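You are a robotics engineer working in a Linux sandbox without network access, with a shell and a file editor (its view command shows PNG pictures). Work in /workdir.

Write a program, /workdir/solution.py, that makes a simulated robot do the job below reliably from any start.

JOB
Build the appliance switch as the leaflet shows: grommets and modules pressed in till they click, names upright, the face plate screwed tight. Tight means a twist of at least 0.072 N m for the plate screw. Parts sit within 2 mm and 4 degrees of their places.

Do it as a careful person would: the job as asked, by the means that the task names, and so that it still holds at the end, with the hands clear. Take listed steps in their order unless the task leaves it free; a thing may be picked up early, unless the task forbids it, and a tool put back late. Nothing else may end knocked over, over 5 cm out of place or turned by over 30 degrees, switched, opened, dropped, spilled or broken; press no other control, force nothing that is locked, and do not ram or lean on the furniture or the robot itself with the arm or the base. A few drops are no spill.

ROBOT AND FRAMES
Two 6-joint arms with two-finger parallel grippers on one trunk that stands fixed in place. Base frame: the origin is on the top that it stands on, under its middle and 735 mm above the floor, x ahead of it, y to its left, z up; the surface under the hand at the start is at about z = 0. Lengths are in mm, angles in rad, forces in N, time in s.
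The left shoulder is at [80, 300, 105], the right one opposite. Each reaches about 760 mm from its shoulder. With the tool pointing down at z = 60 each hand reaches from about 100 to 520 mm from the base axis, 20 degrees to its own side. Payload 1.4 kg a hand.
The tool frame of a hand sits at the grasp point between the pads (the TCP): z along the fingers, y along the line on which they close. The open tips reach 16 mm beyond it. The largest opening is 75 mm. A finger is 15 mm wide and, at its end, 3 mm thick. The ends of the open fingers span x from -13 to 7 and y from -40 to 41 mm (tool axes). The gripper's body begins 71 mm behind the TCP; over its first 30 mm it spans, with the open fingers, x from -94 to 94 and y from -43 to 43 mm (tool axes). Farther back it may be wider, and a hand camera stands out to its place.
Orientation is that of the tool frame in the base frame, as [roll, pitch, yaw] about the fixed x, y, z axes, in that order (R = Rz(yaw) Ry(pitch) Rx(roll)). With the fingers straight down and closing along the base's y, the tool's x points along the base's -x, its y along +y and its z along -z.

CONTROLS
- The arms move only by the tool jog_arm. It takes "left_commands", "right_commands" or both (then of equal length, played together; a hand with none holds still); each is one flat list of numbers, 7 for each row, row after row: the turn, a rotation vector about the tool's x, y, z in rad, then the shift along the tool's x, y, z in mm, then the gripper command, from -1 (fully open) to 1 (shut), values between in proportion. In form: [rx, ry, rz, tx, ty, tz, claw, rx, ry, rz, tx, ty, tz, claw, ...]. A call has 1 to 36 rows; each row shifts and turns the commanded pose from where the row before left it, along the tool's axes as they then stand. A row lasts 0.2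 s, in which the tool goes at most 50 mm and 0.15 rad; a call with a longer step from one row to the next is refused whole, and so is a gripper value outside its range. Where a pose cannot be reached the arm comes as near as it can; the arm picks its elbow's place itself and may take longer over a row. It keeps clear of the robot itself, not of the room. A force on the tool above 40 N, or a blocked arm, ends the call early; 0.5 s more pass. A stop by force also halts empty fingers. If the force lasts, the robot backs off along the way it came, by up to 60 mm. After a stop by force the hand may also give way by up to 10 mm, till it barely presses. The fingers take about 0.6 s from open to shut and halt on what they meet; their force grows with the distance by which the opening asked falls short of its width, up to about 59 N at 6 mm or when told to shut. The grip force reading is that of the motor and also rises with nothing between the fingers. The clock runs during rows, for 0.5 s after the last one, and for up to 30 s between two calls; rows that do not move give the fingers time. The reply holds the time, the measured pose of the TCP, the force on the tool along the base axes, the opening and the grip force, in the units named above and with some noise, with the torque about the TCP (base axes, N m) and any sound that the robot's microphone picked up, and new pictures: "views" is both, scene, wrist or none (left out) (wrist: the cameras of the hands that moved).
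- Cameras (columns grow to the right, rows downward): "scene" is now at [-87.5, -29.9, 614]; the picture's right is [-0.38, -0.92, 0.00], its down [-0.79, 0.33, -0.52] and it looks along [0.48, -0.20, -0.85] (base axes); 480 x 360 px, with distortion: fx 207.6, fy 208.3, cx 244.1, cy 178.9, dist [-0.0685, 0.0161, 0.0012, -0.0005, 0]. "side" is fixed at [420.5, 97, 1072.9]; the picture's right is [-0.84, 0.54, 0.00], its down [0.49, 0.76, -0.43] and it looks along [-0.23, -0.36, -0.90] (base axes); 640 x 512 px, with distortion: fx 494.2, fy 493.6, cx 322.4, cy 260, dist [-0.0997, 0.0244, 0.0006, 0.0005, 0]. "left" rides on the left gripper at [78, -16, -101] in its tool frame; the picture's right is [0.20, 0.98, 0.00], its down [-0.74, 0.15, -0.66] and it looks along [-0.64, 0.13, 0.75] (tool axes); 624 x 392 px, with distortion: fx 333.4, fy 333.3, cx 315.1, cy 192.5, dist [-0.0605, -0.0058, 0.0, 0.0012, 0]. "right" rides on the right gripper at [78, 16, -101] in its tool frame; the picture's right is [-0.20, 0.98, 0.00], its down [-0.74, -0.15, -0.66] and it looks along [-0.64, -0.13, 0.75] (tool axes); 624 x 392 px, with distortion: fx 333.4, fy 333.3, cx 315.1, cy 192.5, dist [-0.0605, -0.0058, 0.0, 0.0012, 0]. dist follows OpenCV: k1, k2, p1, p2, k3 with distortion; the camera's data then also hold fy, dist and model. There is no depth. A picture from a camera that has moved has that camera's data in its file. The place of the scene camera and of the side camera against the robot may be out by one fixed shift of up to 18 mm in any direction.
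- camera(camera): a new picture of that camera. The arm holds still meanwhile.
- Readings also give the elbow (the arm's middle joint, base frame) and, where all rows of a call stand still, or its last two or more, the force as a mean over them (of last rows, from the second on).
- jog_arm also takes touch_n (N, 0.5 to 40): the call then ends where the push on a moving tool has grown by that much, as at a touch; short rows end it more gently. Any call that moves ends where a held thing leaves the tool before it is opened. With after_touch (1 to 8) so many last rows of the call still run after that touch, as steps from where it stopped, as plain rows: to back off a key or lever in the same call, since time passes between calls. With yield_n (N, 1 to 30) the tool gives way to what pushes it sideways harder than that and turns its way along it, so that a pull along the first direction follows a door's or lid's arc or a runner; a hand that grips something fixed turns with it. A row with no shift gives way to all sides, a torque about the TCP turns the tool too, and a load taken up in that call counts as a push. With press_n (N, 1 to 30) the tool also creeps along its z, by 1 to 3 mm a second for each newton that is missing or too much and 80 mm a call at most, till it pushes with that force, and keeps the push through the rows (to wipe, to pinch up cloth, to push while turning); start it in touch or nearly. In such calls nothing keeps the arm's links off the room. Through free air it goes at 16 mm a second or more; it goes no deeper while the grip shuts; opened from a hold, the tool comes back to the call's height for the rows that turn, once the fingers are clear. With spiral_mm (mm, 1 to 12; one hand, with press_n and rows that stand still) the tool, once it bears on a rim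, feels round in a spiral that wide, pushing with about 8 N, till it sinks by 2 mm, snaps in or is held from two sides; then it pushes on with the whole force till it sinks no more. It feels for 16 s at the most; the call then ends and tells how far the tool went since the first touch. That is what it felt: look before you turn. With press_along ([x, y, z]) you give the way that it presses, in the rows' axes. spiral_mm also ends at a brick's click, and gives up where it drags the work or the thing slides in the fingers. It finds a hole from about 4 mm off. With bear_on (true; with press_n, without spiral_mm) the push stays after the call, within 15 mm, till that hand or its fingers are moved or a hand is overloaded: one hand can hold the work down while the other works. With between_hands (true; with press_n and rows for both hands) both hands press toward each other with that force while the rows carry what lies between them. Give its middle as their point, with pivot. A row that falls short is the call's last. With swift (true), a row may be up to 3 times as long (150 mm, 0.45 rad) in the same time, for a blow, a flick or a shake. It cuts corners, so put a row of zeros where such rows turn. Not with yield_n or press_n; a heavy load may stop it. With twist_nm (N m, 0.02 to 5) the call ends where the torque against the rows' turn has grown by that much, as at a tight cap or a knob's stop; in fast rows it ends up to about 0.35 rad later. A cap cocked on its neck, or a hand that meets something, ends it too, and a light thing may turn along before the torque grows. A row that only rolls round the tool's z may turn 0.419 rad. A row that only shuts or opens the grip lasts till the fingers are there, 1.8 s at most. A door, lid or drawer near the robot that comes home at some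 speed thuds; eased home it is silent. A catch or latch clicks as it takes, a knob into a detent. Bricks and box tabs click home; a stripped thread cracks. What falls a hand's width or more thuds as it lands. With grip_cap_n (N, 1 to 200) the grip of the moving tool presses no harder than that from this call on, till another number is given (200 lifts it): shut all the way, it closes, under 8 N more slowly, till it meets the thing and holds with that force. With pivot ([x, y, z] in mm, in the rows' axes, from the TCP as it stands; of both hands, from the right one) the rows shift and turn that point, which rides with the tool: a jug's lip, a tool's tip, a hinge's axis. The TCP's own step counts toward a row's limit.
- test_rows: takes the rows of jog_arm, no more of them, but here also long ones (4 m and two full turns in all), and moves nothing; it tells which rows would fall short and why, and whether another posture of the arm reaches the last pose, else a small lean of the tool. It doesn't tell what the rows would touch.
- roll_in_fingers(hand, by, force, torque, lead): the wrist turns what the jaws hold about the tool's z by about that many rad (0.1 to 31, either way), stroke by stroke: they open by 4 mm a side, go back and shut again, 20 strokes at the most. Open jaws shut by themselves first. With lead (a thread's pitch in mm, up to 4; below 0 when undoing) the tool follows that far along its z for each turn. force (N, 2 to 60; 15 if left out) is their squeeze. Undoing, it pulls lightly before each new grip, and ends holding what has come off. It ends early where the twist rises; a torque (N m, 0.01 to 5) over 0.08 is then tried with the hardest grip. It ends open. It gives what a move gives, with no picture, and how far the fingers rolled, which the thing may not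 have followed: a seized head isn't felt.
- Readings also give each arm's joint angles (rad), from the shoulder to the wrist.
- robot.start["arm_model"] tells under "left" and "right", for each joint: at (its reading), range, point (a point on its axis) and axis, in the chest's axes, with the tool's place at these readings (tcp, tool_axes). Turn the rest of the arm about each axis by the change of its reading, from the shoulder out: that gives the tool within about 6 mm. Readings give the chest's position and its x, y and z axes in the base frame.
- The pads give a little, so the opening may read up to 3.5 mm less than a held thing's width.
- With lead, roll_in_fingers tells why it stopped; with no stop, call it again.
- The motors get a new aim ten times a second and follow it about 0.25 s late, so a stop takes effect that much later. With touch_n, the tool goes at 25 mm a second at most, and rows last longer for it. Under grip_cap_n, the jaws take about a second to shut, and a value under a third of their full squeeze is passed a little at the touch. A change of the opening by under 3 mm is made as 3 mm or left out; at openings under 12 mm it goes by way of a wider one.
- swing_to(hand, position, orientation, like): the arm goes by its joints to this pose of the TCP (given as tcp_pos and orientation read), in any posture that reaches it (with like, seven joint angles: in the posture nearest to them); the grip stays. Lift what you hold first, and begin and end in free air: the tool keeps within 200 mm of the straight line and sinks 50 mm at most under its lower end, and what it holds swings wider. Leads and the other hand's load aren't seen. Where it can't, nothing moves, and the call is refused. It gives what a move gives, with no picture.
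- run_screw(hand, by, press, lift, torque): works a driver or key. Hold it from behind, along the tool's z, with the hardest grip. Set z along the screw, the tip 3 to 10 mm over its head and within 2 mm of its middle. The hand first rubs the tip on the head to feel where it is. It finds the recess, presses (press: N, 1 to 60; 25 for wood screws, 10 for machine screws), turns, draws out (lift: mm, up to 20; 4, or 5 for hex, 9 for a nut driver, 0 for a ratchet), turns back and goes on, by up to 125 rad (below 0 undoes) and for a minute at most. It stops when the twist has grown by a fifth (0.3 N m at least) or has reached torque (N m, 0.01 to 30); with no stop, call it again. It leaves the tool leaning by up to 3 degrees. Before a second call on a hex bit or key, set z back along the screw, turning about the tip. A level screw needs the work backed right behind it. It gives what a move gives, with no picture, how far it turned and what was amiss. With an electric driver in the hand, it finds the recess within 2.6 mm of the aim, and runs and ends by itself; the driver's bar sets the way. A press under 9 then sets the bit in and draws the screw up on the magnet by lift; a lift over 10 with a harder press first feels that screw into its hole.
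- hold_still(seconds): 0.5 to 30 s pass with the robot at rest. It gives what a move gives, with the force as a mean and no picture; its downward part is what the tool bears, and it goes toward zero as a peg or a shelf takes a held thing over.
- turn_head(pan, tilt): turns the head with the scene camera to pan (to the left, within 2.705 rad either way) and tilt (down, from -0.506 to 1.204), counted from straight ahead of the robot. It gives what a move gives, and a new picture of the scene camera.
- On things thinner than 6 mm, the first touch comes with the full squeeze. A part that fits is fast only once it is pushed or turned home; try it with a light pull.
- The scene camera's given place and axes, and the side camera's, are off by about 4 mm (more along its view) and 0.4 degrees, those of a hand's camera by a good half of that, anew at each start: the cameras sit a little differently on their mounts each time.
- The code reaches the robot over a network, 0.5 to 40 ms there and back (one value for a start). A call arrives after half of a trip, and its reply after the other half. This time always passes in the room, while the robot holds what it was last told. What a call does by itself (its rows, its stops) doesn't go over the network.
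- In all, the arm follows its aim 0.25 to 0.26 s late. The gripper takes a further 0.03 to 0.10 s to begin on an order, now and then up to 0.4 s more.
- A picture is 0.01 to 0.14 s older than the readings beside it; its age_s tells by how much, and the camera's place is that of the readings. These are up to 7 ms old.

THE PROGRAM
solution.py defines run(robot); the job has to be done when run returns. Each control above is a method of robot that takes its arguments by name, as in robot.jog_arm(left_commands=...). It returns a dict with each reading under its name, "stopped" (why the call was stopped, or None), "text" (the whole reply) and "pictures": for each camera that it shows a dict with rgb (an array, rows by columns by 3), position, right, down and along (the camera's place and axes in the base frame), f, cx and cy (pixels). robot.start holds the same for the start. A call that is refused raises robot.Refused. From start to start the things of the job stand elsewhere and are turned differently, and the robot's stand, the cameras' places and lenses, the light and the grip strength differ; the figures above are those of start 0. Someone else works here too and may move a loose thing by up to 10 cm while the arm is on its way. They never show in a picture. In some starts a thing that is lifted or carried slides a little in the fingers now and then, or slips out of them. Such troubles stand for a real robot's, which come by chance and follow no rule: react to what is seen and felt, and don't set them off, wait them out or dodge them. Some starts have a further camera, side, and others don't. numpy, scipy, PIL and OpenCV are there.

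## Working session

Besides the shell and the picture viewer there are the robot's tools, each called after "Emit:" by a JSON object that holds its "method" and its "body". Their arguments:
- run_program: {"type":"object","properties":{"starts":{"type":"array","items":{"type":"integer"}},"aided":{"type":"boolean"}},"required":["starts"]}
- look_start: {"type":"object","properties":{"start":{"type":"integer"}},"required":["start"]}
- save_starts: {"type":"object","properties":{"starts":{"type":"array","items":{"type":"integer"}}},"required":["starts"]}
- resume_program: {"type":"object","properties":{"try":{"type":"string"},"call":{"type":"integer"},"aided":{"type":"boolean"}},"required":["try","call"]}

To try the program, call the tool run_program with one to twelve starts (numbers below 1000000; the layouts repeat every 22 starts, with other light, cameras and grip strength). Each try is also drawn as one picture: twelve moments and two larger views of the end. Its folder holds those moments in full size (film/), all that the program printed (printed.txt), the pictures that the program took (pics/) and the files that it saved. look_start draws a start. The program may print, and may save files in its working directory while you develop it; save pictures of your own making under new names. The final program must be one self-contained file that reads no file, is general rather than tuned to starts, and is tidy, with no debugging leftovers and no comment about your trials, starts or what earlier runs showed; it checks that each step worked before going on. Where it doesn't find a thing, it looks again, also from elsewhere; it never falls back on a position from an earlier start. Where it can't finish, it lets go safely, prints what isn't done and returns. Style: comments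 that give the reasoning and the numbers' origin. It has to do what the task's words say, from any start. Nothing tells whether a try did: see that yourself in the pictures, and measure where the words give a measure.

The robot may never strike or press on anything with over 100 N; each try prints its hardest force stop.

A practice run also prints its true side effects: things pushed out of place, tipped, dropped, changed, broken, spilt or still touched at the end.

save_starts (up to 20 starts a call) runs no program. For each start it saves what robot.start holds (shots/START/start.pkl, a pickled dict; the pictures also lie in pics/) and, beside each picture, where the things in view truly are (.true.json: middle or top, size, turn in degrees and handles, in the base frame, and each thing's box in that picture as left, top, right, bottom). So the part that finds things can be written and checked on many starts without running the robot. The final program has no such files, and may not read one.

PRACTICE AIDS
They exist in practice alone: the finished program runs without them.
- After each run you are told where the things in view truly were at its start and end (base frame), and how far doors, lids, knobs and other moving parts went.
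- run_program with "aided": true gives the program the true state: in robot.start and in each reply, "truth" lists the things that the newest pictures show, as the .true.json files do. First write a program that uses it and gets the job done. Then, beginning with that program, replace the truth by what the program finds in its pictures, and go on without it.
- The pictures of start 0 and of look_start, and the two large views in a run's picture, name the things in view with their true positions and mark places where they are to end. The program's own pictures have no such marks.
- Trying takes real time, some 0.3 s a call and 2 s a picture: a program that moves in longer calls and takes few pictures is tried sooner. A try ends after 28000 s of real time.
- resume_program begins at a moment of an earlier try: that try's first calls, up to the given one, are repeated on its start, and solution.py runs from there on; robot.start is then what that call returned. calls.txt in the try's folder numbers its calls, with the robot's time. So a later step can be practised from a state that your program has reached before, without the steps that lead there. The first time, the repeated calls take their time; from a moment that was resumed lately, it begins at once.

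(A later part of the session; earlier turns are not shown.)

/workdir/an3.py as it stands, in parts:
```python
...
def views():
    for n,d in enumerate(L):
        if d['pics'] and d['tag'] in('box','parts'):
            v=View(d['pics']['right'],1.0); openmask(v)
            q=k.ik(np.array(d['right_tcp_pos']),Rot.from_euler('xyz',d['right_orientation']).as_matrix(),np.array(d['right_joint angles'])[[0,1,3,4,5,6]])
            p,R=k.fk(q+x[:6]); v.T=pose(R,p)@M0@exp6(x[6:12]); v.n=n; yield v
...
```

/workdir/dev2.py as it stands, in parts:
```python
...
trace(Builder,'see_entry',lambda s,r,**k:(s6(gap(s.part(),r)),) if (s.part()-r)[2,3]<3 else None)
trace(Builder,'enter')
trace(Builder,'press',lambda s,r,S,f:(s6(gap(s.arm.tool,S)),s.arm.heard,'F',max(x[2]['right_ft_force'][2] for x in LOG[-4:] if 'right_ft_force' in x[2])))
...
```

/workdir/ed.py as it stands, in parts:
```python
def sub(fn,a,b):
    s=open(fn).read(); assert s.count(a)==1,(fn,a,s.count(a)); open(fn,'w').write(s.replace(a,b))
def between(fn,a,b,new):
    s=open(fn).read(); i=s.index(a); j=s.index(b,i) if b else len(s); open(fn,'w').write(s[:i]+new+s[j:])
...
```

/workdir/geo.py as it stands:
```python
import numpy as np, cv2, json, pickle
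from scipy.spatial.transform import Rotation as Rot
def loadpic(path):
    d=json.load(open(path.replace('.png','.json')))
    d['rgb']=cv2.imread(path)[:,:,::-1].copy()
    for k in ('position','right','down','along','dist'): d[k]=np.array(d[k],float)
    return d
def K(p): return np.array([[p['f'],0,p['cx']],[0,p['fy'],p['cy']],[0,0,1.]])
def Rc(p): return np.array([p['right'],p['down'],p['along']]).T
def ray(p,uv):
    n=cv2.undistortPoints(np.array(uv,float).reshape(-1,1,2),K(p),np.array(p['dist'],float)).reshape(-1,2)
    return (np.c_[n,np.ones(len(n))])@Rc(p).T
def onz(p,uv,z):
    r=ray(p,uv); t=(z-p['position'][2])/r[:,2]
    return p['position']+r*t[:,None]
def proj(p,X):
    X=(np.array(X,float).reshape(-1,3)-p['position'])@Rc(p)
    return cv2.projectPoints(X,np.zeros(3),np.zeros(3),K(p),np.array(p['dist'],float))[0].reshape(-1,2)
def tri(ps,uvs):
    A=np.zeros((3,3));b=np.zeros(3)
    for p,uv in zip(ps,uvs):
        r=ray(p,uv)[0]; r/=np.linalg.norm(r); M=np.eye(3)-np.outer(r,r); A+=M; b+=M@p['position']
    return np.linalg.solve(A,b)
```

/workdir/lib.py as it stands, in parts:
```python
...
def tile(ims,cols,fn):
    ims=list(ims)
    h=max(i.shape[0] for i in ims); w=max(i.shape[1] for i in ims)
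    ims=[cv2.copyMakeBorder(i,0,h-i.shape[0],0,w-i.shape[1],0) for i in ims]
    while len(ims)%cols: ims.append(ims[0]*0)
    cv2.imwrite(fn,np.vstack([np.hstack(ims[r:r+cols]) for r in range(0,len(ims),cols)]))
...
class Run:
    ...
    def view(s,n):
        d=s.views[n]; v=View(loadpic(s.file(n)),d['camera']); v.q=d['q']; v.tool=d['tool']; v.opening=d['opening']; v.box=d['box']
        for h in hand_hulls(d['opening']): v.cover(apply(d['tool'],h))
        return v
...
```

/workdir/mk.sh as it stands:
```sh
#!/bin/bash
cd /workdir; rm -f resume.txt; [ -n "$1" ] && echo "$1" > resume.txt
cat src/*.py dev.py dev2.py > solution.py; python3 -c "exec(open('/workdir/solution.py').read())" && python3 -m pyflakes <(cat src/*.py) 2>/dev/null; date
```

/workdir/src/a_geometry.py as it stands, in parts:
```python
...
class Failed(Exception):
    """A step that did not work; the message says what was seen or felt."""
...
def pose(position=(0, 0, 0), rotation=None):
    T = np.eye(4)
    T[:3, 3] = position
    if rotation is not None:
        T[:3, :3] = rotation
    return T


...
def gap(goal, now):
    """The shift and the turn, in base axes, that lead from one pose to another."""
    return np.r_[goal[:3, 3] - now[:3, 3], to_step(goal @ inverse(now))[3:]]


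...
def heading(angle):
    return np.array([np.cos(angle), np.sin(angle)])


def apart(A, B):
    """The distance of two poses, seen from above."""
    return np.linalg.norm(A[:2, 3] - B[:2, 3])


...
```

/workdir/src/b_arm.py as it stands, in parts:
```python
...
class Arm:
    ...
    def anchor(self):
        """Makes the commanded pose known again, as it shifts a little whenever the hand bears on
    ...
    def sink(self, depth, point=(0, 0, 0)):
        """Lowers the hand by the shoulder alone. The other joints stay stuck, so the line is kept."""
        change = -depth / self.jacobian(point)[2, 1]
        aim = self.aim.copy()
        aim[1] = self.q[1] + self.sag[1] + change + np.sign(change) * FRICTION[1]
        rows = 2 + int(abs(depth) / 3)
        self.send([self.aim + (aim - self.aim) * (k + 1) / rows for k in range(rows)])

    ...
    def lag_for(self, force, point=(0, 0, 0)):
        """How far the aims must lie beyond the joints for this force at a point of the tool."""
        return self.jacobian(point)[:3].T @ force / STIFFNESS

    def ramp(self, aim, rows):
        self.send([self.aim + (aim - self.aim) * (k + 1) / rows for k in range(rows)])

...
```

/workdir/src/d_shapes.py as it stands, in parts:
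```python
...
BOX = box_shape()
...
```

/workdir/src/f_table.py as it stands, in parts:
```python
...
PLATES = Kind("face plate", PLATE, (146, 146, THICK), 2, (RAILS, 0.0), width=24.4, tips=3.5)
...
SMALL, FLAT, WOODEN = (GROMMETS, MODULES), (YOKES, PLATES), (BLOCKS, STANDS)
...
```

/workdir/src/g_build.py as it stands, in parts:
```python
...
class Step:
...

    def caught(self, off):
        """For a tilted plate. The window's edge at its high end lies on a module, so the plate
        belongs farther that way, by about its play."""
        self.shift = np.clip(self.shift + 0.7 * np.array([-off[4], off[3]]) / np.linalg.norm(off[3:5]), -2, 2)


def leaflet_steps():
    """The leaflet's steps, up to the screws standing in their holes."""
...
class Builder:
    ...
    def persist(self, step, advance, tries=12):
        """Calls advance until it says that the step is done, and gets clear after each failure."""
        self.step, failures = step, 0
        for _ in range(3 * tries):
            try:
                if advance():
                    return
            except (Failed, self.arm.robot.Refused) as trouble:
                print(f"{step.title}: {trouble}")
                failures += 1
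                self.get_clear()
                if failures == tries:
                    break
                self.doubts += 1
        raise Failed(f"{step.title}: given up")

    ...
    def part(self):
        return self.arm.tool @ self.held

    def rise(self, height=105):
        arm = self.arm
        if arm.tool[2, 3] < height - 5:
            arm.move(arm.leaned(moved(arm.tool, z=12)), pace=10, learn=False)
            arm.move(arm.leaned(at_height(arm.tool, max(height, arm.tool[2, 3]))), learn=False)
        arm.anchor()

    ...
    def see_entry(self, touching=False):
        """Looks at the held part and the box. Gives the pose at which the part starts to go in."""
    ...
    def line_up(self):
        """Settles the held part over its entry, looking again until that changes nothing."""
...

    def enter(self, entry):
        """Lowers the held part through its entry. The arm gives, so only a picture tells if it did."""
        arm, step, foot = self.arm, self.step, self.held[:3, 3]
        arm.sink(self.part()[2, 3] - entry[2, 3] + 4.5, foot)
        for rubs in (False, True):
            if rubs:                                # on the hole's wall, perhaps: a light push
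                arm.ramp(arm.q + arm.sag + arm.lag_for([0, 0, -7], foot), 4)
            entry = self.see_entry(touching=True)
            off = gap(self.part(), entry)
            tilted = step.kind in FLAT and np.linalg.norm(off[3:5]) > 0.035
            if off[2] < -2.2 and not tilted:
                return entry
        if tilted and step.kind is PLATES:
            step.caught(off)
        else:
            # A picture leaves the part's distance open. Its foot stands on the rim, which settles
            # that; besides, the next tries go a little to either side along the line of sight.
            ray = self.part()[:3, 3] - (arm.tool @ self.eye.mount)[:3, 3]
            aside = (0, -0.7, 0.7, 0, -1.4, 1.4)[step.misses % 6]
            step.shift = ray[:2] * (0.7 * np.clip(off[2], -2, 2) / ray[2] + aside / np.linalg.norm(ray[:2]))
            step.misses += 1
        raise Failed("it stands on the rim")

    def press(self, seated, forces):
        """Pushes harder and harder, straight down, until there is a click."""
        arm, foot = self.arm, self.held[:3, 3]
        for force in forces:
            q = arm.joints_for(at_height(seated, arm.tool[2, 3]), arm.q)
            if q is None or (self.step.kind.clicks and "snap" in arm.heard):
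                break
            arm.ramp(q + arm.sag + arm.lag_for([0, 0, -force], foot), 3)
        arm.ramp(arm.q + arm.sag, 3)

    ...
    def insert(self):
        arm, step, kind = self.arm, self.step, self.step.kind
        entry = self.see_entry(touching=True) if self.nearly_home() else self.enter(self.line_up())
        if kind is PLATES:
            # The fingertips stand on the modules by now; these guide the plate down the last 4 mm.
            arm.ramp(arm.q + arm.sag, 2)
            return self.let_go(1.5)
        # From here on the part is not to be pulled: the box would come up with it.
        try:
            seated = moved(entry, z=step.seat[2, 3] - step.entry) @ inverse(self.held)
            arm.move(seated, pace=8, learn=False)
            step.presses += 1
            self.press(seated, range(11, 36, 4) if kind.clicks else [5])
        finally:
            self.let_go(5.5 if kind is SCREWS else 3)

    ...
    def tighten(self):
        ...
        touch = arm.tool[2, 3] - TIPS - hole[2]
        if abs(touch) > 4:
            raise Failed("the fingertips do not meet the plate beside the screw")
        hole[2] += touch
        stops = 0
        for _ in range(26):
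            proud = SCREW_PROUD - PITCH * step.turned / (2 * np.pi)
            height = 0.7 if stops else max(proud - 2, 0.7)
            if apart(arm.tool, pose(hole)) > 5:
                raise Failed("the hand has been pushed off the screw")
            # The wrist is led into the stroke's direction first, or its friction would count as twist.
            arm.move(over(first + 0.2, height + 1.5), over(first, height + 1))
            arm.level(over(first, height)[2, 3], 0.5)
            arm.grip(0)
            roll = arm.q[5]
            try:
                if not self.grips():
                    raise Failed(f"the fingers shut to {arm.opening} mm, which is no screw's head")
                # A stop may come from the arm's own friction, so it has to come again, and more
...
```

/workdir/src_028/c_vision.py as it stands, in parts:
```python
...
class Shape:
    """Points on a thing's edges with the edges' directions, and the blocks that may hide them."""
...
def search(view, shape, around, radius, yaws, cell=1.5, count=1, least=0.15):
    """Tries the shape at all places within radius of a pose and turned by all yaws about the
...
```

```bash
cd /workdir && cat src/e_eye.py src/f_table.py
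```

```text
# ---------------------------------------------------------------------------------------------
# The hand camera, and the calibration of camera and joints against the box
# ---------------------------------------------------------------------------------------------

# The camera's place on the tool, and its right, down and forward axes, from the robot's data.
MOUNT = pose((78, 16, -101), Rotation.from_matrix(np.transpose(
    [(-0.20, 0.98, 0.00), (-0.74, -0.15, -0.66), (-0.64, -0.13, 0.75)])).as_matrix())
CLEAR = 0.86        # the share of edge points that must fit to calibrate by; right fits have about 0.95


class Eye:
    """Takes pictures and knows where they truly were taken from.

    The hand's true pose differs from the reading mainly by a fixed offset in each joint. These
    offsets, the camera's seat and the box's place are solved together from pictures of the
    fingers (which give the seat) and of the box (which stands level on the table).
    """

    def __init__(self, arm):
        self.arm, self.mount, self.box = arm, MOUNT, None
        self.sightings = []         # (joint readings or None, fitted pose in the camera, weights)

    def picture(self):
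        reply = self.arm.robot.camera(camera=self.arm.side)
        self.arm.heard += str(reply.get("heard", ""))
        return reply["pictures"][self.arm.side]

    def look(self):
        view = View(self.picture(), self.arm.tool @ self.mount)
        view.q = self.arm.q
        for hull in hand_hulls(self.arm.opening):
            view.cover(apply(self.arm.tool, hull))
        return view

    def note(self, view, fit, q, floor):
        """Keeps a fit for the calibration; floor is what no fit can beat (play in the joints)."""
        covariance = np.linalg.inv(fit.known + 1e-6 * np.eye(6))
        seen = inverse(view.camera) @ fit.pose
        lever = np.array([to_step(inverse(seen) @ from_step(step) @ seen) for step in np.diag(floor)])
        weights = np.linalg.cholesky(np.linalg.inv(covariance + lever.T @ lever)).T
        self.sightings.append((q, seen, weights))

    def calibrate(self):
        arm = self.arm
        self.note_fingers()
        arm.ask(0)                                  # shut fingers hide least
        self.seek_box()
        # From three sides and at several heights and leans, so that every joint takes new angles.
        # The places that show most of the box come first, while the least is known.
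        for place in 2 * ((-100, -60, 200, 0.2, 0.2), (-140, 30, 145, -0.3), (-40, -40, 140, -1.5),
                          (40, 0, 125, -1.6), (0, 40, 140, 1.5), (-70, 60, 125, 1.2), (0, -20, 110, -1.57)):
            arm.travel(self.box @ hand_at(*place))
            self.sight_box(self.look())
            if sum(q is not None for q, _, _ in self.sightings) == 8:
                return
        raise Failed("the box does not show well enough to calibrate by")

    def sight_box(self, view):
        """Fits the box, whose many parallel edges are easily confused: it tries out how the hand
        may be turned against its reading until nearly every edge fits."""
        turns = itertools.product((0, -0.04, 0.04), (0, -0.04, 0.04), (0, -0.04, 0.04, -0.08, 0.08))
        wrist, fits = self.arm.tool @ pose((-44, 0, -168)), []
        for turned in sorted(turns, key=np.linalg.norm):
            guess = wrist @ pose(rotation=turn(turned)) @ inverse(wrist) @ self.box
            fits.append(Fit(view, BOX, guess, [8] * 3 + [0.05] * 3, (12, 8, 6, 4, 3, 2)))
            if fits[-1].match > 0.95:
                break
        fit = max(fits, key=lambda fit: fit.match)
        if fit.match < CLEAR:
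            fit = find_box(view, self.box)
        if fit:
            if apart(fit.pose, self.box) > 35:      # it has been moved: the earlier pictures are void
                self.box, self.sightings = None, [seen for seen in self.sightings if seen[0] is None]
            self.note_box(view, fit)

    def seek_box(self):
        """Looks for the box from one place after another, first straight ahead of the arm."""
        for bearing, reach in itertools.product((0, -0.4, 0.4, -0.8, 0.8), (270, 190)):
            self.arm.travel(hand_at(*(self.arm.axis + reach * heading(bearing)), 150, bearing), 130)
            view = self.look()
            fit = find_box(view, flat(*(self.arm.axis + (reach + 10) * heading(bearing))))
            if fit:
                return self.note_box(view, fit)
        raise Failed("the box is not to be found")

    def find_box_again(self, shape):
        """For a box that has been moved, with all that is in it by now."""
        for place in ((-110, 0, 150, 0), (-40, -60, 150, -1.4), (-40, 60, 150, 1.4)):
            self.arm.travel(self.arm.drawn_in(self.box @ hand_at(*place), self.arm.ring), 130)
            view = self.look()
            fit = max((Fit(view, shape, T, [5] * 3 + [0.02] * 3, (10, 8, 6, 4, 3, 2)) for T in
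                       [self.box] + box_places(view, shape, self.box)), key=lambda fit: fit.match)
            if fit.match > 0.68 and fit.shown > 0.3:
                self.box = flat(*fit.pose[:2, 3], 0, yaw_of(fit.pose))
                return
        raise Failed("the box is not to be found")

    def note_fingers(self):
        """Takes the camera's seat from the open fingers, before another background if need be."""
        arm = self.arm
        for bearing in (-0.9, -0.5, 0.3, None):
            view, edges = View(self.picture(), self.mount), finger_edges(arm.opening, self.mount[:3, 3])
            fit = max((Fit(view, edges, pose(shift), [3] * 3 + [0.005] * 3)
                       for shift in itertools.product((-4, 0, 4), repeat=3)), key=lambda fit: fit.match)
            if fit.match > CLEAR:
                self.note(view, Fit(view, edges, fit.pose, [3] * 3 + [0.005] * 3), None, [0.1] * 3 + [1e-3] * 3)
                return self.solve()
            if bearing is not None:
                arm.travel(hand_at(*(arm.axis + 220 * heading(bearing)), 150, bearing), 130)
        raise Failed("the fingers do not show well enough to calibrate by")

    def note_box(self, view, fit):
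        self.box = fit.pose if self.box is None else self.box
        self.note(view, fit, view.q, [0.4] * 3 + [2.5e-3] * 3)
        self.solve()

    def solve(self):
        box = np.eye(4) if self.box is None else self.box
        # Joints are out by up to some degrees, the wrist's most; the camera's seat by 3 mm and a
        # third of a degree. An offset of the first joint does no harm, as it turns all alike.
        spread = np.array([0.002, 0.02, 0.02, 0.04, 0.03, 0.05] + [3] * 3 + [0.006] * 3)

        def misses(x):
            mount, out = MOUNT @ from_step(x[6:12]), [x[:12] / spread]
            for q, seen, weights in self.sightings:
                thing = np.eye(4) if q is None else (
                    inverse(self.arm.chain.forward(q + x[:6])[0]) @ flat(x[12], x[13], 0, x[14]))
                out.append(weights @ to_step(inverse(seen) @ inverse(mount) @ thing))
            return np.concatenate(out)

        x = np.r_[self.arm.offsets, to_step(inverse(MOUNT) @ self.mount), box[:2, 3], yaw_of(box)]
        x = optimize.least_squares(misses, x, x_scale=np.r_[spread, 5, 5, 0.02],
                                   loss="soft_l1", f_scale=2.0, max_nfev=15).x
        self.arm.offsets, self.mount = x[:6], MOUNT @ from_step(x[6:12])
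        if self.box is not None:
            self.box = flat(x[12], x[13], 0, x[14])


def box_places(view, shape, box):
    """Where a box may be that has been pushed by up to 10 cm and turned a little."""
    return [T for _, T in search(view, shape, box, 110, np.arange(-0.6, 0.61, 0.04), 3, 3, 0)]


def find_box(view, around):
    """Finds the empty box with a camera that may still be tilted by some degrees from its reading."""
    camera, fits = view.camera, []
    for pitch, roll in itertools.product(np.radians([-4, 0, 4]), repeat=2):
        view.camera = pose(camera[:3, 3], turn([roll, pitch, 0]) @ camera[:3, :3])
        for _, T in search(view, BOX, around, 130, np.radians(np.arange(-45, 45, 3)), cell=4, least=0):
            # The box is nearly square; its top is the side with the red stripe.
            T = max((T @ flat(yaw=k * np.pi / 2) for k in range(4)), key=lambda T: redness(view, T))
            fit = Fit(view, BOX, T, [20] * 3 + [0.1] * 3, (14, 10, 8, 6, 4, 3, 2))
            fit.pose = camera @ inverse(view.camera) @ fit.pose
            fits.append(fit)
    view.camera = camera
    fits = [fit for fit in fits if fit.match > CLEAR and fit.shown > 0.4 and redness(view, fit.pose) > 0.5]
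    return max(fits, key=lambda fit: fit.match, default=None)


def redness(view, box):
    """The share of the stripe's places in view that are red."""
    points = np.array([(94, y, 20) for y in range(-96, 97, 4)], float)
    points = points[~BOX.hides(points, apply(inverse(box), view.camera[:3, 3]))]
    colours = view.colours(apply(box, points)) if len(points) else np.zeros((0, 3))
    red = colours[:, 0] - colours[:, 1] > 2 * abs(colours[:, 1] - colours[:, 2]) + 0.06
    return red.sum() / max(len(colours), 4)


# ---------------------------------------------------------------------------------------------
# What lies where
# ---------------------------------------------------------------------------------------------

ROUND = 12          # the turns of a round thing: it is gripped from one of so many sides
SURE = 0.74         # true fits have over 0.78 of their points on edges, false ones up to 0.72
LEAFLET = 155       # how far behind the box's middle the leaflet stands, at the least
OTHER_JOB = 400     # how far to its left the things of another job begin


class Kind:
    """A kind of loose thing.

    turns tells in how many ways about z it looks alike, lies at which heights it may lie. A part
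    is gripped across its x, where it is width wide, with the fingertips tips over its underside.
    """

    def __init__(self, name, shape, size, turns, lies=(0.0,), width=None, tips=None, clicks=False):
        self.name, self.shape, self.size, self.turns, self.lies = name, shape, np.array(size), turns, lies
        self.width, self.tips, self.clicks = width, tips, clicks
        # Places and turns are searched in steps that move the outline by about a cell.
        radius = np.hypot(*self.size[:2]) / 2
        self.cell = 1.5 if radius < 20 else 2.0 if radius < 50 else 3.0
        self.yaws = np.arange(0, 2 * np.pi / turns, 2.2 * self.cell / radius) if turns < ROUND else [0.0]

    def fit(self, view, T, height=1.5, front=None):
        """Fits the shape, taking it to lie about as it does at T, within so much in height."""
        tilt = 0.01 if tilt_of(T) < 0.04 else 0.04
        return Fit(view, self.shape, T, [4, 4, height, tilt, tilt, 0.15 if self.turns < ROUND else 0.01],
                   (6, 4, 3, 2), front)


GROMMETS = Kind("grommet", GROMMET, (26, 26, 16), ROUND, width=26, tips=9.0, clicks=True)
YOKES = Kind("yoke", YOKE, (48, 131, THICK), 2, (RAILS, 0.0), width=48, tips=-3.5)
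MODULES = Kind("module", MODULE, (38.1, 24.6, 33.5), 1, width=38.1, tips=22.0, clicks=True)
PLATES = Kind("face plate", PLATE, (146, 146, THICK), 2, (RAILS, 0.0), width=24.4, tips=3.5)
SCREWS = Kind("screw", SCREW, (9, 9, 20), ROUND, width=9, tips=13.5)
BLOCKS = Kind("screw block", BLOCK, (30, 70, 20), 2)
STANDS = Kind("driver's stand", STAND, (70, 105, 70), 2)
SMALL, FLAT, WOODEN = (GROMMETS, MODULES), (YOKES, PLATES), (BLOCKS, STANDS)

# The rockers' colours as shares of the bezel's white, in the leaflet's order.
COLOURS = {"oven": (0.74, 0.24, 0.22), "hob": (0.91, 0.5, 0.23), "hood": (0.58, 0.58, 0.59),
           "tap": (0.93, 0.78, 0.22), "fridge": (0.26, 0.37, 0.64), "freezer": (0.2, 0.2, 0.2),
           "dishes": (0.31, 0.54, 0.34), "wine": (0.42, 0.31, 0.54)}
FOREIGN = 0.25      # a colour that is more unlike them all is no rocker's

# Where the hand goes to look (x, y, z, yaw and lean in the box's frame). The first places show the
# driver's stand, the next all that is laid out to the right twice, clear of the fingers, and the
# next the rack to the left.
STAND_VIEWS = ((-73, -192, 140, 0.45), (-138, -249, 140, -0.9, 0.2), (-99, -125, 140, 0.15, 0.2))
RIGHT_VIEWS = ((0, -160, 110, -1.5), (-20, -200, 140, -1.5), (-60, -240, 110, -0.3), (-80, -260, 110, -1.2),
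               (-100, -260, 140, -1.8), (-220, -200, 110, 0), (-80, -100, 110, -1.8))
LEFT_VIEWS = ((-165, 170, 130, 1.57), (-80, 170, 130, 1.57), (-20, 160, 130, 1.3))
OTHER_VIEWS = ((0, -70, 130, -0.6), (-130, -130, 130, -0.9), (-200, -280, 130, -1.6), (-140, -20, 130, -1.7),
               (-140, 20, 130, 1.7), (0, 70, 130, 0.6), (-120, 250, 130, 1.0), (-220, 200, 130, 1.6))


def rocker_colour(view, T):
    """The rocker's colour as a share of the bezel's white, or None where they don't show.

    Gloss only ever lightens a colour, so the darker of the rocker's two faces is taken. The
    colour bleeds into the narrow bezel, so the whitest places on that are taken.
    """
    high = BEZEL[1]
    faces = [view.colours(apply(T, [(x + dx, y, high + z) for dx in (-1.5, 1.5) for y in (-5, 0, 5)]))
             for x, z in ((-9, 1.5), (1, 3))]
    bezel = view.colours(apply(T, [(x, y, high) for x in (-16.5, 17) for y in range(-9, 10, 3)]))
    if min(map(len, [*faces, bezel])) < 4:
        return None
    white = bezel[np.argsort(bezel.min(1))[-3:]].mean(0)
    return min((np.median(face, 0) for face in faces), key=np.sum) / np.maximum(white, 0.02)


def upright(view, T):
    """How much whiter a module is where T has its name than at the other end (-1 to 1)."""
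    name, rocker = (view.colours(apply(T, [(side * x, y, BEZEL[1] + 0.75) for x in (9.5, 11, 12.5)
                                           for y in range(-7, 8, 2)])) for side in (1, -1))
    if min(len(name), len(rocker)) < 12:
        return 0.0
    name, rocker = np.percentile(name.min(1), 80), np.percentile(rocker.min(1), 80)     # between the letters
    return (name - rocker) / max(name, rocker, 0.05)


def unlike(colour, name):
    """How far a colour is from that of this module, with some gloss or shade on it."""
    true = np.array(COLOURS[name])
    gloss, shade = np.meshgrid(np.arange(-0.15, 0.7, 0.05), np.arange(0.55, 1.16, 0.05))
    seen = (true + gloss[..., None] * (1 - true)) * shade[..., None]
    return (np.linalg.norm(seen - colour, axis=2) + 0.2 * abs(gloss) + 0.2 * abs(shade - 1)).min()


class Thing:
    def __init__(self, kind, T):
        self.kind, self.pose = kind, T
        self.distance, self.match, self.colours = np.inf, 0.0, []
        self.pointing = np.zeros(3)                 # toward a module's name, summed over all sightings

    def block(self):
        return self.pose @ pose((0, 0, self.kind.size[2] / 2)), self.kind.size / 2

    def note(self, view, fit):
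        """Takes in a sighting; the nearest one gives the pose."""
        distance = np.linalg.norm(view.camera[:3, 3] - fit.pose[:3, 3])
        if distance < self.distance + 30:
            level = tilt_of(self.pose) < 0.04
            self.pose = flat(*fit.pose[:3, 3], yaw_of(fit.pose)) if level else fit.pose
            self.distance = distance
        self.match = max(self.match, fit.match)
        if self.kind is MODULES:
            colour = rocker_colour(view, fit.pose)
            self.colours += [] if colour is None else [colour]
            self.pointing = self.pointing + fit.pose[:3, 0] * (upright(view, fit.pose) + 0.02)
            if self.pointing @ self.pose[:3, 0] < 0:
                self.pose = self.pose @ flat(yaw=np.pi)

    def unlike(self, name):
        """Over all sightings; one that is far off, as at a shadow's edge, does not decide."""
        return np.mean([min(unlike(colour, name), 0.3) for colour in self.colours] or [np.inf])


class Table:
    """The box with what is in it, and the loose things as the hand camera last saw them."""

    def __init__(self, eye):
        self.eye, self.arm, self.things = eye, eye.arm, []
        self.layout = None                          # where the box stood at first
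        self.built = BOX                            # in the box's frame
        self.names = list(COLOURS)                  # of the modules that are not in yet

    def all(self, kind):
        return [thing for thing in self.things if thing.kind is kind]

    def forget(self, thing):
        self.things = [other for other in self.things if other is not thing]

    def work(self):
        """The box and what is in it, in the base frame."""
        return Shape((self.built, self.eye.box))

    def scan(self, view, kinds):
        """Enters the things of these kinds that show in the near part of a view."""
        ahead = apply(view.camera, (0, -30, 250))
        for kind in kinds:
            radius, count = 250 if kind in WOODEN else 190, 10 if kind in SMALL else 3
            for height in kind.lies:
                for _, T in search(view, kind.shape, flat(*ahead[:2], height), radius, kind.yaws, kind.cell, count):
                    self.enter(view, kind, T)

    def may_lie(self, kind, T):
        """False in the box, in the leaflet's pictures, at the other job and out of reach."""
        x, y, _ = apply(inverse(self.layout), T[:3, 3])
        return (abs(apply(inverse(self.eye.box), T[:3, 3])[:2]).max() > 95 and y < OTHER_JOB
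                and x < LEAFLET + (40 if y < -280 else 0) and self.arm.reach(T) < (600 if kind is STANDS else 540))

    def enter(self, view, kind, T):
        """Enters a thing if it does lie at about T."""
        fit = kind.fit(view, T)
        if kind is MODULES and fit.match > 0.5:
            # The outline is the same either way round, all but the rocker's.
            fit = max(fit, kind.fit(view, fit.pose @ flat(yaw=np.pi)),
                      key=lambda fit: fit.match + upright(view, fit.pose))
        # Plain blocks have few edges, which floor boards and furniture can mimic.
        if fit.match < SURE + 0.08 * (kind in WOODEN) or fit.shown < 0.6 or not self.may_lie(kind, fit.pose):
            return
        new = Thing(kind, T)
        new.note(view, fit)
        if kind is MODULES and min(map(new.unlike, COLOURS)) > FOREIGN:
            return
        for thing in self.things:
            distance = apart(thing.pose, fit.pose)
            if thing.kind is kind and distance < 12:
                return thing.note(view, fit)
            if distance < (kind.size[:2].min() + thing.kind.size[:2].min()) / 2 - 4:
                # Two things cannot be in one place: the better fit stays.
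                if thing.match > fit.match + 0.03:
                    return
                self.forget(thing)
        self.things.append(new)

    def confirm(self, thing, view, radius):
        """Takes a thing's pose afresh from a close view. If it is gone, it is forgotten."""
        kind = thing.kind
        guesses = [thing.pose] + [T for _, T in search(view, kind.shape, thing.pose, radius, [0.0], kind.cell)]
        # Far from the box the calibrated height may be out by a centimetre.
        fit = max((kind.fit(view, T, 4, self.work()) for T in guesses), key=lambda fit: fit.match)
        if fit.match < SURE - 0.06 or fit.shown < 0.25:
            self.forget(thing)
            self.scan(view, [kind])
            raise Failed(f"the {kind.name} is not where it was seen")
        thing.distance = np.inf
        thing.note(view, fit)
        if thing.pose[:3, 0] @ fit.pose[:3, 0] < 0:
            raise Failed("from close by, the module lies the other way round")

    def look_from(self, T):
        """Looks from a pose, or from nearer the arm's axis if the driver is or may be in the way."""
        arm = self.arm
        if not self.all(STANDS) or clearance(arm.outline(T, 0), self.obstacles()) < 15:
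            T = arm.drawn_in(T, arm.ring)
        arm.ask(0)                                  # shut fingers hide least
        arm.travel(T)
        return self.eye.look()

    def scan_from(self, place, kinds):
        self.scan(self.look_from(self.layout @ hand_at(*place)), kinds)
        if self.all(STANDS):
            # The wrist's motor reaches 145 mm beyond the TCP, the driver 30 mm from its middle.
            self.arm.ring = min(340, *(self.arm.reach(stand.pose) - 175 for stand in self.all(STANDS)))

    def survey(self):
        self.layout = self.eye.box
        for place in STAND_VIEWS:
            if not self.all(STANDS):
                self.scan_from(place, WOODEN)
        for place in RIGHT_VIEWS:
            self.scan_from(place, SMALL + WOODEN)
        for place in LEFT_VIEWS:
            self.scan_from(place, FLAT)

    def choose(self, kind, name):
        """The thing to take, or None. Names are given out to all modules at once, by colour."""
        things = self.all(kind)
        if kind is MODULES and things:
            costs = np.array([[thing.unlike(other) for thing in things] for other in self.names])
            for row, column in zip(*optimize.linear_sum_assignment(np.minimum(costs, FOREIGN))):
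                if self.names[row] == name and costs[row, column] < FOREIGN:
                    return things[column]
            return None
        best = max((thing.match for thing in things), default=0)
        return min((thing for thing in things if thing.match > best - 0.12), default=None,
                   key=lambda thing: apart(thing.pose, self.eye.box))

    def find(self, kind, name=None):
        """Gives a thing, looking for it from one place after another if it is not known."""
        usual = LEFT_VIEWS if kind in FLAT else RIGHT_VIEWS
        others = [place for place in OTHER_VIEWS + RIGHT_VIEWS + LEFT_VIEWS if place not in usual]
        for place in (*usual, *others):
            # Grey is told from glossy black, or yellow from orange, only once both have been seen.
            doubtful = name and len(self.all(kind)) < len(self.names) and place in usual
            if self.choose(kind, name) and not doubtful:
                break
            self.scan_from(place, [kind])
        thing = self.choose(kind, name)
        if thing is None:
            raise Failed(f"no {kind.name} is to be found")
        return thing

    def obstacles(self, but=None):
        """Blocks that the hand has to keep off, besides the box."""
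        blocks = [thing.block() for thing in self.things if thing is not but]
        blocks += [(stand.pose @ pose((0, 0, 150)), np.array([23, 23, 80])) for stand in self.all(STANDS)]
        # The leaflet stands behind box and screw block, and leans back by 25 degrees or more.
        foot = max([LEAFLET - 8] + [apply(inverse(self.layout), block.pose[:3, 3])[0] + 25
                                    for block in self.all(BLOCKS)])
        leaflet = self.layout @ pose((foot, 0, 0), turn([0, np.radians(25), 0])) @ pose((50, -20, 170))
        return blocks + [(leaflet, np.array([50, 240, 170])), (pose((0, 0, -50)), np.array([2e3, 2e3, 50]))]


def clearance(points, blocks):
    """The least distance of the points from the blocks; below 0 where they are inside."""
    least = np.inf
    for B, half in blocks:
        beyond = abs(apply(inverse(B), points)) - half
        least = min(least, (np.linalg.norm(np.maximum(beyond, 0), axis=1) + np.minimum(beyond.max(1), 0)).min())
    return least
```

```bash
cd /workdir && cat > t43.py <<'EOF'
import re,glob,sys,collections,numpy as np
S=collections.defaultdict(list)
for f in sorted(glob.glob(sys.argv[1]+'/notes.txt')):
    title=None; cur=None
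    for l in open(f):
        m=re.search(r'== (.*) call',l)
        if m: title=m.group(1); kind=title.split()[-1]; continue
        v=re.search(r'\] +(line_up|see_entry|press) \[([^\]]*)\]',l)
        if v:
            a=np.array(v.group(2).split(),float)
            if v.group(1)=='line_up': cur=dict(f=f[5:-10],z=[],ok=True,press=None); S[kind].append(cur)
            elif cur is not None and v.group(1)=='see_entry': cur['z'].append(a[2]); cur['xy']=a[:2]
            elif cur is not None and cur['press'] is None: cur['press']=a[2]
        if 'on the rim' in l and cur: cur['ok']=False
for k,L in S.items():
    ok=[c for c in L if c['ok'] and c['z']]; no=[c for c in L if not c['ok'] and c['z']]
    print(k,len(ok),len(no))
    if ok: print('  ok z',np.percentile([c['z'][-1] for c in ok],[0,10,50,90,100]).round(1),'second look',sum(len(c['z'])>1 for c in ok),'press',np.percentile([c['press'] for c in ok if c['press'] is not None] or [0],[0,10,50,90,100]).round(1))
    print('  no z',sorted(float(c['z'][-1]) for c in no))
EOF
python3 t43.py 'runs/028_*'; grep -c "face plate" runs/028_*/printed.txt runs/024_*/printed.txt
```

```text
grommet 20 4
  ok z [-8.1 -6.2 -4.3 -2.8 -1. ] second look 10 press [-10.5  -1.5   0.4   0.7   1. ]
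  no z [-2.1, -1.9, -1.4, 2.9]
yoke 19 12
  ok z [-7.7 -6.8 -4.2 -2.5 -2.3] second look 3 press [0.  0.2 0.3 0.6 1. ]
  no z [-0.5, -0.4, -0.4, -0.4, -0.4, -0.3, -0.3, -0.3, -0.3, -0.3, -0.3, -0.3]
module 65 0
  ok z [-16.9  -5.5  -3.9  -2.5   2.5] second look 20 press [-1.1 -0.5  0.   0.9  6.3]
  no z []
plate 3 0
  ok z [0.5 0.8 2.  2.6 2.8] second look 2 press [0. 0. 0. 0. 0.]
  no z []
screw 4 1
  ok z [-7.  -6.3 -4.3 -3.3 -3.1] second look 1 press [-5.  -4.8 -3.1 -0.4  0.2]
  no z [-2.1]
runs/028_start33/printed.txt:1
runs/028_start34/printed.txt:0
runs/028_start36/printed.txt:1
runs/028_start37/printed.txt:1
runs/028_start38/printed.txt:14
runs/028_start39/printed.txt:1
runs/028_start40/printed.txt:5
runs/028_start41/printed.txt:0
runs/028_start42/printed.txt:1
runs/028_start43/printed.txt:0
runs/028_start46/printed.txt:0
runs/028_start47/printed.txt:1
runs/024_start11/printed.txt:1
runs/024_start12/printed.txt:1
runs/024_start13/printed.txt:0
runs/024_start14/printed.txt:1
runs/024_start15/printed.txt:1
runs/024_start16/printed.txt:1
runs/024_start17/printed.txt:1
runs/024_start18/printed.txt:1
```

```bash
cd /workdir && grep -c "yoke: it stands" runs/028_*/printed.txt | grep -v ":0"; for r in runs/028_*; do echo "$r: $(tail -1 $r/printed.txt | cut -c1-110)"; done
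```

```text
runs/028_start36/printed.txt:12
runs/028_start33: Stopped: row 1 steps farther than a row can; nothing moved. Not done: hood module, hob module, oven module, wi
runs/028_start34: Stopped: row 1 steps farther than a row can; nothing moved. Not done: left screw, right screw, tightening the 
runs/028_start36: Stopped: bottom yoke: given up. Not done: bottom yoke, tap module, hood module, hob module, oven module, wine 
runs/028_start37: Stopped: the box does not show well enough to calibrate by. Not done: finding the things, left grommet, right 
runs/028_start38: Stopped: row 1 steps farther than a row can; nothing moved. Not done: left screw, right screw, tightening the 
runs/028_start39: Stopped: the box does not show well enough to calibrate by. Not done: finding the things, left grommet, right 
runs/028_start40: Stopped: left screw: given up. Not done: tightening the left screw, tightening the right screw.
runs/028_start41: The switch is built.
runs/028_start42: The hand could not be withdrawn: a pose on the way is out of reach
runs/028_start43: Stopped: row 1 steps farther than a row can; nothing moved. Not done: left screw, right screw, tightening the 
runs/028_start46: Stopped: row 1 steps farther than a row can; nothing moved. Not done: left screw, right screw, tightening the 
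runs/028_start47: Stopped: fridge module: given up. Not done: fridge module, face plate, left screw, right screw, tightening the
```

```bash
cd /workdir && cat t13.py | head -60; sed -n 1,40p lib.py | cut -c1-200
```

```text
from lib import *
import sys
def truth_at(r,n):
    c=r.views[n]['call']; t=r.log[c-1][2].get('truth') or []
    return t['things'] if isinstance(t,dict) else t
NM={'oven':'oven','hob':'hob','hood':'hood','boiling':'tap','fridge':'fridge','freezer':'freezer','dishwasher':'dishes','wine':'wine'}
if __name__=='__main__':
  out=[]
  for d in sorted(glob.glob('runs/024_start*'))+sorted(glob.glob('runs/023_start*')):
    r=Run(d)
    for n in range(8,min(len(r.views),125)):
        tt=[x for x in truth_at(r,n) if 'switch module' in x['name'] and x['foot_top_z'][0]<2]
        if not tt or (n>17 and n%2): continue
        v=r.view(n); sh=v.box@inverse(flat(355,-295))
        for x in tt:
            T=sh@flat(*x['centre'][:2],0,np.radians(x['yaw']+90))
            px=v.project(apply(T,(0,0,28)))
            if not v.is_free(px[None])[0]: continue
            if np.linalg.norm(v.camera[:3,3]-T[:3,3])>420: continue
            f=MODULES.fit(v,T)
            if f.match<.8 or f.shown<.6: continue
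            c=rocker_colour(v,f.pose)
            if c is None: continue
            high=BEZEL[1]
            faces=[np.median(v.colours(apply(f.pose,[(xx+dx,y,high+z) for dx in(-1.5,1.5) for y in(-5,0,5)])),0) for xx,z in((-9,1.5),(1,3))]
            ends=[v.colours(apply(f.pose,[(xx,y,high) for y in range(-9,10,3)])) for xx in(-16.5,17)]
            out.append((d,n,NM[x['name'].split()[0]],c,faces,ends,np.linalg.norm(v.camera[:3,3]-T[:3,3])))
    print(d,len(out),flush=True)
  pickle.dump(out,open('col.pkl','wb'))
import glob as _g
for _f in sorted(_g.glob('/workdir/src/[a-z]_*.py')): exec(compile(open(_f).read(),_f,'exec'))
import pickle,time,json
np.set_printoptions(suppress=True,precision=2,linewidth=200)
def draw(view,shape,T,sc=2,im=None,col=(0,255,0),front=None):
    if im is None:
        im=(view.image[:,:,::-1]*255).astype(np.uint8).copy(); im[view.free==0]=im[view.free==0]//2+np.array([60,0,0],np.uint8)
        im=cv2.resize(im,None,fx=sc,fy=sc,interpolation=cv2.INTER_CUBIC)
    if shape is None: return im
    i=view.visible(shape,T,front)
    a=view.project(apply(T,shape.points[i]+shape.along[i]*.3));b=view.project(apply(T,shape.points[i]-shape.along[i]*.3))
    for p,q in zip(a,b): cv2.line(im,tuple((((p+.5)*sc-.5)*16).astype(int)),tuple((((q+.5)*sc-.5)*16).astype(int)),col,1,cv2.LINE_AA,4)
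    return im
def tile(ims,cols,fn):
    ims=list(ims)
    h=max(i.shape[0] for i in ims); w=max(i.shape[1] for i in ims)
    ims=[cv2.copyMakeBorder(i,0,h-i.shape[0],0,w-i.shape[1],0) for i in ims]
    while len(ims)%cols: ims.append(ims[0]*0)
    cv2.imwrite(fn,np.vstack([np.hstack(ims[r:r+cols]) for r in range(0,len(ims),cols)]))
class Fake:
    def __init__(s,start): s.start=start; s.pic=start['pictures']['right']
    def camera(s,camera): return {'pictures':{'right':s.pic}}
import glob,os
from geo import loadpic
class Run:
    def __init__(s,d):
        s.d=d if '/' in d else sorted(glob.glob(f'/workdir/runs/{d}*'))[-1]; s.__dict__.update(pickle.load(open(s.d+'/log.pkl','rb')))
    def file(s,n):
        v=s.views[n]; fs=[f for f in sorted(glob.glob(f"{s.d}/pics/*_{v['side']}.png"),key=lambda f:int(os.path.basename(f).split('_')[0])) ]
        return fs[v['k']-1+len(fs)-max(w['k'] for w in s.views if w['side']==v['side'])]
    def view(s,n):
        d=s.views[n]; v=View(loadpic(s.file(n)),d['camera']); v.q=d['q']; v.tool=d['tool']; v.opening=d['opening']; v.box=d['box']
        for h in hand_hulls(d['opening']): v.cover(apply(d['tool'],h))
        return v
def bundle(obs,mk,d,free,rounds=(3,2,2,1.5)):
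    """obs: list of [view, guess, spread, front]; mk(d)->Shape"""
    d=dict(d); Ts=[o[1] for o in obs]
    for reach in rounds:
        sh=mk(d); ms=[]
        for o,T in zip(obs,Ts):
```

```bash
cd /workdir && cat > t44.py <<'EOF'
from t13 import *
r=Run('runs/029_start40')
steps=leaflet_steps()
built=Shape((BOX,np.eye(4)),*[(s.kind.shape,s.seat) for s in steps[:12]])
ims=[]
for n in (6,23):
    v=r.view(n); part=r.views[n]['part']
    raw=cv2.resize((v.image[:,:,::-1]*255).astype(np.uint8),None,fx=2,fy=2,interpolation=cv2.INTER_CUBIC)
    ims.append(raw)
tile(ims,1,'v/a.png')
EOF
python3 t44.py
```

```text
(no output)
```

View /workdir/v/a.png

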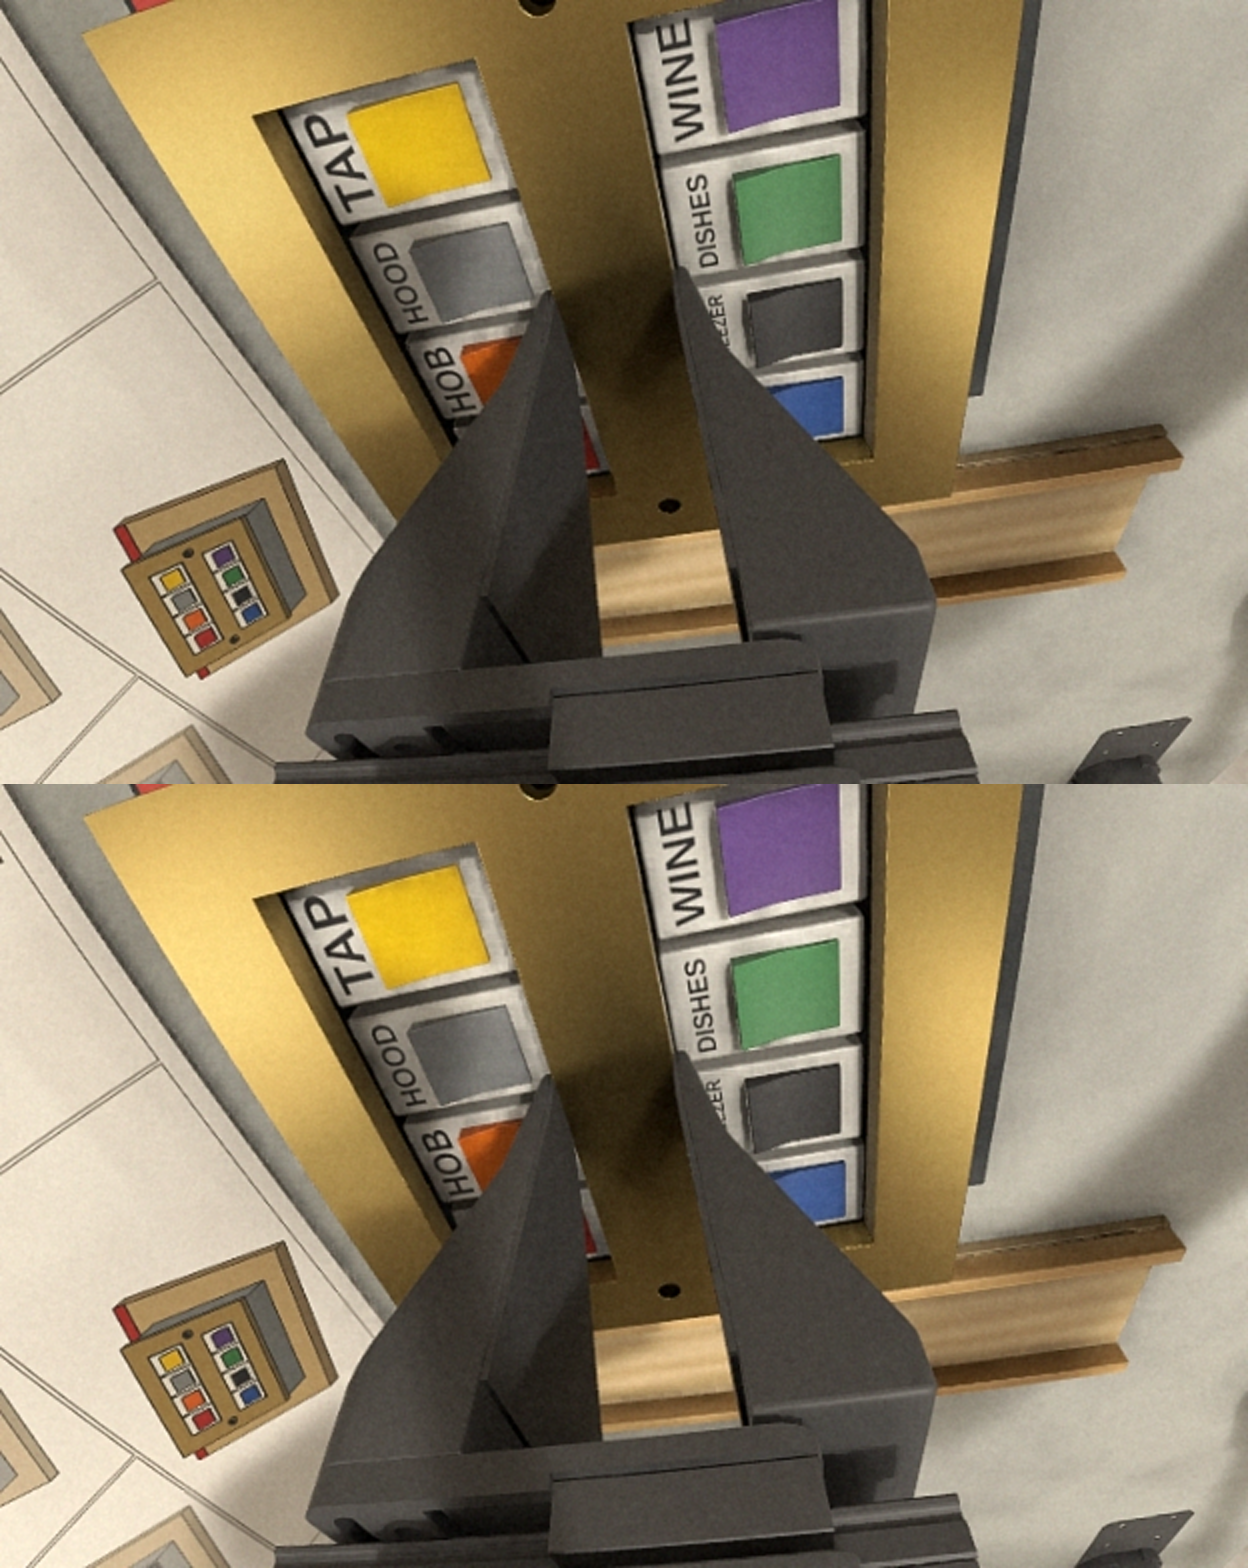

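```bash
cd /workdir && cat ed.py && python3 - <<'EOF'
from ed import *
sub(F,'''    is gripped across its x, where it is width wide, with the fingertips tips over its underside.
    """

    def __init__(self, name, shape, size, turns, lies=(0.0,), width=None, tips=None, clicks=False):
        self.name, self.shape, self.size, self.turns, self.lies = name, shape, np.array(size), turns, lies
        self.width, self.tips, self.clicks = width, tips, clicks
''','''    is gripped across its x, where it is width wide, with the fingertips tips over its underside.
    It counts as in its hole once it shows inside below the rim: about half as deep as it goes freely.
    """

    def __init__(self, name, shape, size, turns, lies=(0.0,), width=None, tips=None, inside=2.2, clicks=False):
        self.name, self.shape, self.size, self.turns, self.lies = name, shape, np.array(size), turns, lies
        self.width, self.tips, self.inside, self.clicks = width, tips, inside, clicks
''')
sub(F,"width=24.4, tips=3.5)","width=24.4, tips=3.5, inside=1.3)")
sub(F,"width=9, tips=13.5)","width=9, tips=13.5, inside=3.8)")
between(G,"    def enter(self, entry):","    def press(self",'''    def enter(self, entry):
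        """Lowers the held part through its entry. The arm gives, so only a picture tells if it did.
        Gives the entry as last seen, or None if the part stands on the rim."""
        arm, step, foot = self.arm, self.step, self.held[:3, 3]
        arm.sink(self.part()[2, 3] - entry[2, 3] + step.kind.inside + 2.5, foot)
        for rubs in (False, True):
            if rubs:                                # on the hole's wall, perhaps: a light push
                arm.ramp(arm.q + arm.sag + arm.lag_for([0, 0, -7], foot), 4)
            entry = self.see_entry(touching=True)
            off = gap(self.part(), entry)
            tilted = step.kind in FLAT and np.linalg.norm(off[3:5]) > 0.035
            if off[2] < -step.kind.inside and not tilted:
                return entry
        if tilted and step.kind is PLATES:
            step.caught(off)
        else:
            step.stood(off, self.part()[:3, 3] - (arm.tool @ self.eye.mount)[:3, 3])
        step.misses += 1
        if step.misses % 4 == 0:
            raise Failed("it keeps standing on the rim")
        self.rise()

''')
sub(G,'''    def caught(self, off):''','''    def stood(self, off, ray):
        """For a part that stands on the rim, seen along ray. A picture leaves its distance open,
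        which its height on the rim settles. Besides, the tries go round in a widening spiral."""
        count = self.misses % 12
        self.shift = (0.7 * np.clip(off[2], -2, 2) * ray[:2] / ray[2]
                      + 0.45 * np.sqrt(count) * heading(2.4 * count))     # the golden angle leaves no gaps

    def caught(self, off):''')
sub(G,'''self.enter(self.line_up())
''','''self.enter(self.line_up())
        if entry is None:
            return
''')
sub(G,"for _ in range(3 * tries):","for _ in range(5 * tries):")
sub(G,'''            if apart(arm.tool, pose(hole)) > 5:
                raise Failed("the hand has been pushed off the screw")
''','''            if apart(arm.tool, pose(hole)) > 7:
                raise Failed("the hand has been pushed off the screw")
            arm.anchor()
''')
EOF
sed -i "s/^trace(Builder,'enter')/trace(Builder,'enter',lambda s,r,e:('on the rim',) if r is None else None)/" dev2.py; sed -i "s/if 'on the rim' in l/if 'the rim' in l/" t43.py
./mk.sh; grep -n "def tighten" -A62 src/g_build.py | sed -n 25,45p
```

```text
def sub(fn,a,b):
    s=open(fn).read(); assert s.count(a)==1,(fn,a,s.count(a)); open(fn,'w').write(s.replace(a,b))
def between(fn,a,b,new):
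    s=open(fn).read(); i=s.index(a); j=s.index(b,i) if b else len(s); open(fn,'w').write(s[:i]+new+s[j:])
A,B,C,D,E,F,G=('/workdir/src/'+n+'.py' for n in('a_geometry','b_arm','c_vision','d_shapes','e_eye','f_table','g_build'))
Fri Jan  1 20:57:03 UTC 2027
497-        stops = 0
498-        for _ in range(26):
499-            proud = SCREW_PROUD - PITCH * step.turned / (2 * np.pi)
500-            height = 0.7 if stops else max(proud - 2, 0.7)
501-            if apart(arm.tool, pose(hole)) > 7:
502-                raise Failed("the hand has been pushed off the screw")
503-            arm.anchor()
504-            # The wrist is led into the stroke's direction first, or its friction would count as twist.
505-            arm.move(over(first + 0.2, height + 1.5), over(first, height + 1))
506-            arm.level(over(first, height)[2, 3], 0.5)
507-            arm.grip(0)
508-            roll = arm.q[5]
509-            try:
510-                if not self.grips():
511-                    raise Failed(f"the fingers shut to {arm.opening} mm, which is no screw's head")
512-                # A stop may come from the arm's own friction, so it has to come again, and more
513-                # often if the thread is not yet used up.
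514-                if stops >= (2 if proud < 1 else 5):
515-                    # A last stroke in which the pads slip leaves all the twist that they can give.
516-                    arm.move(over(first - 1.2, height), pace=20, learn=False)
517-                    return True
```

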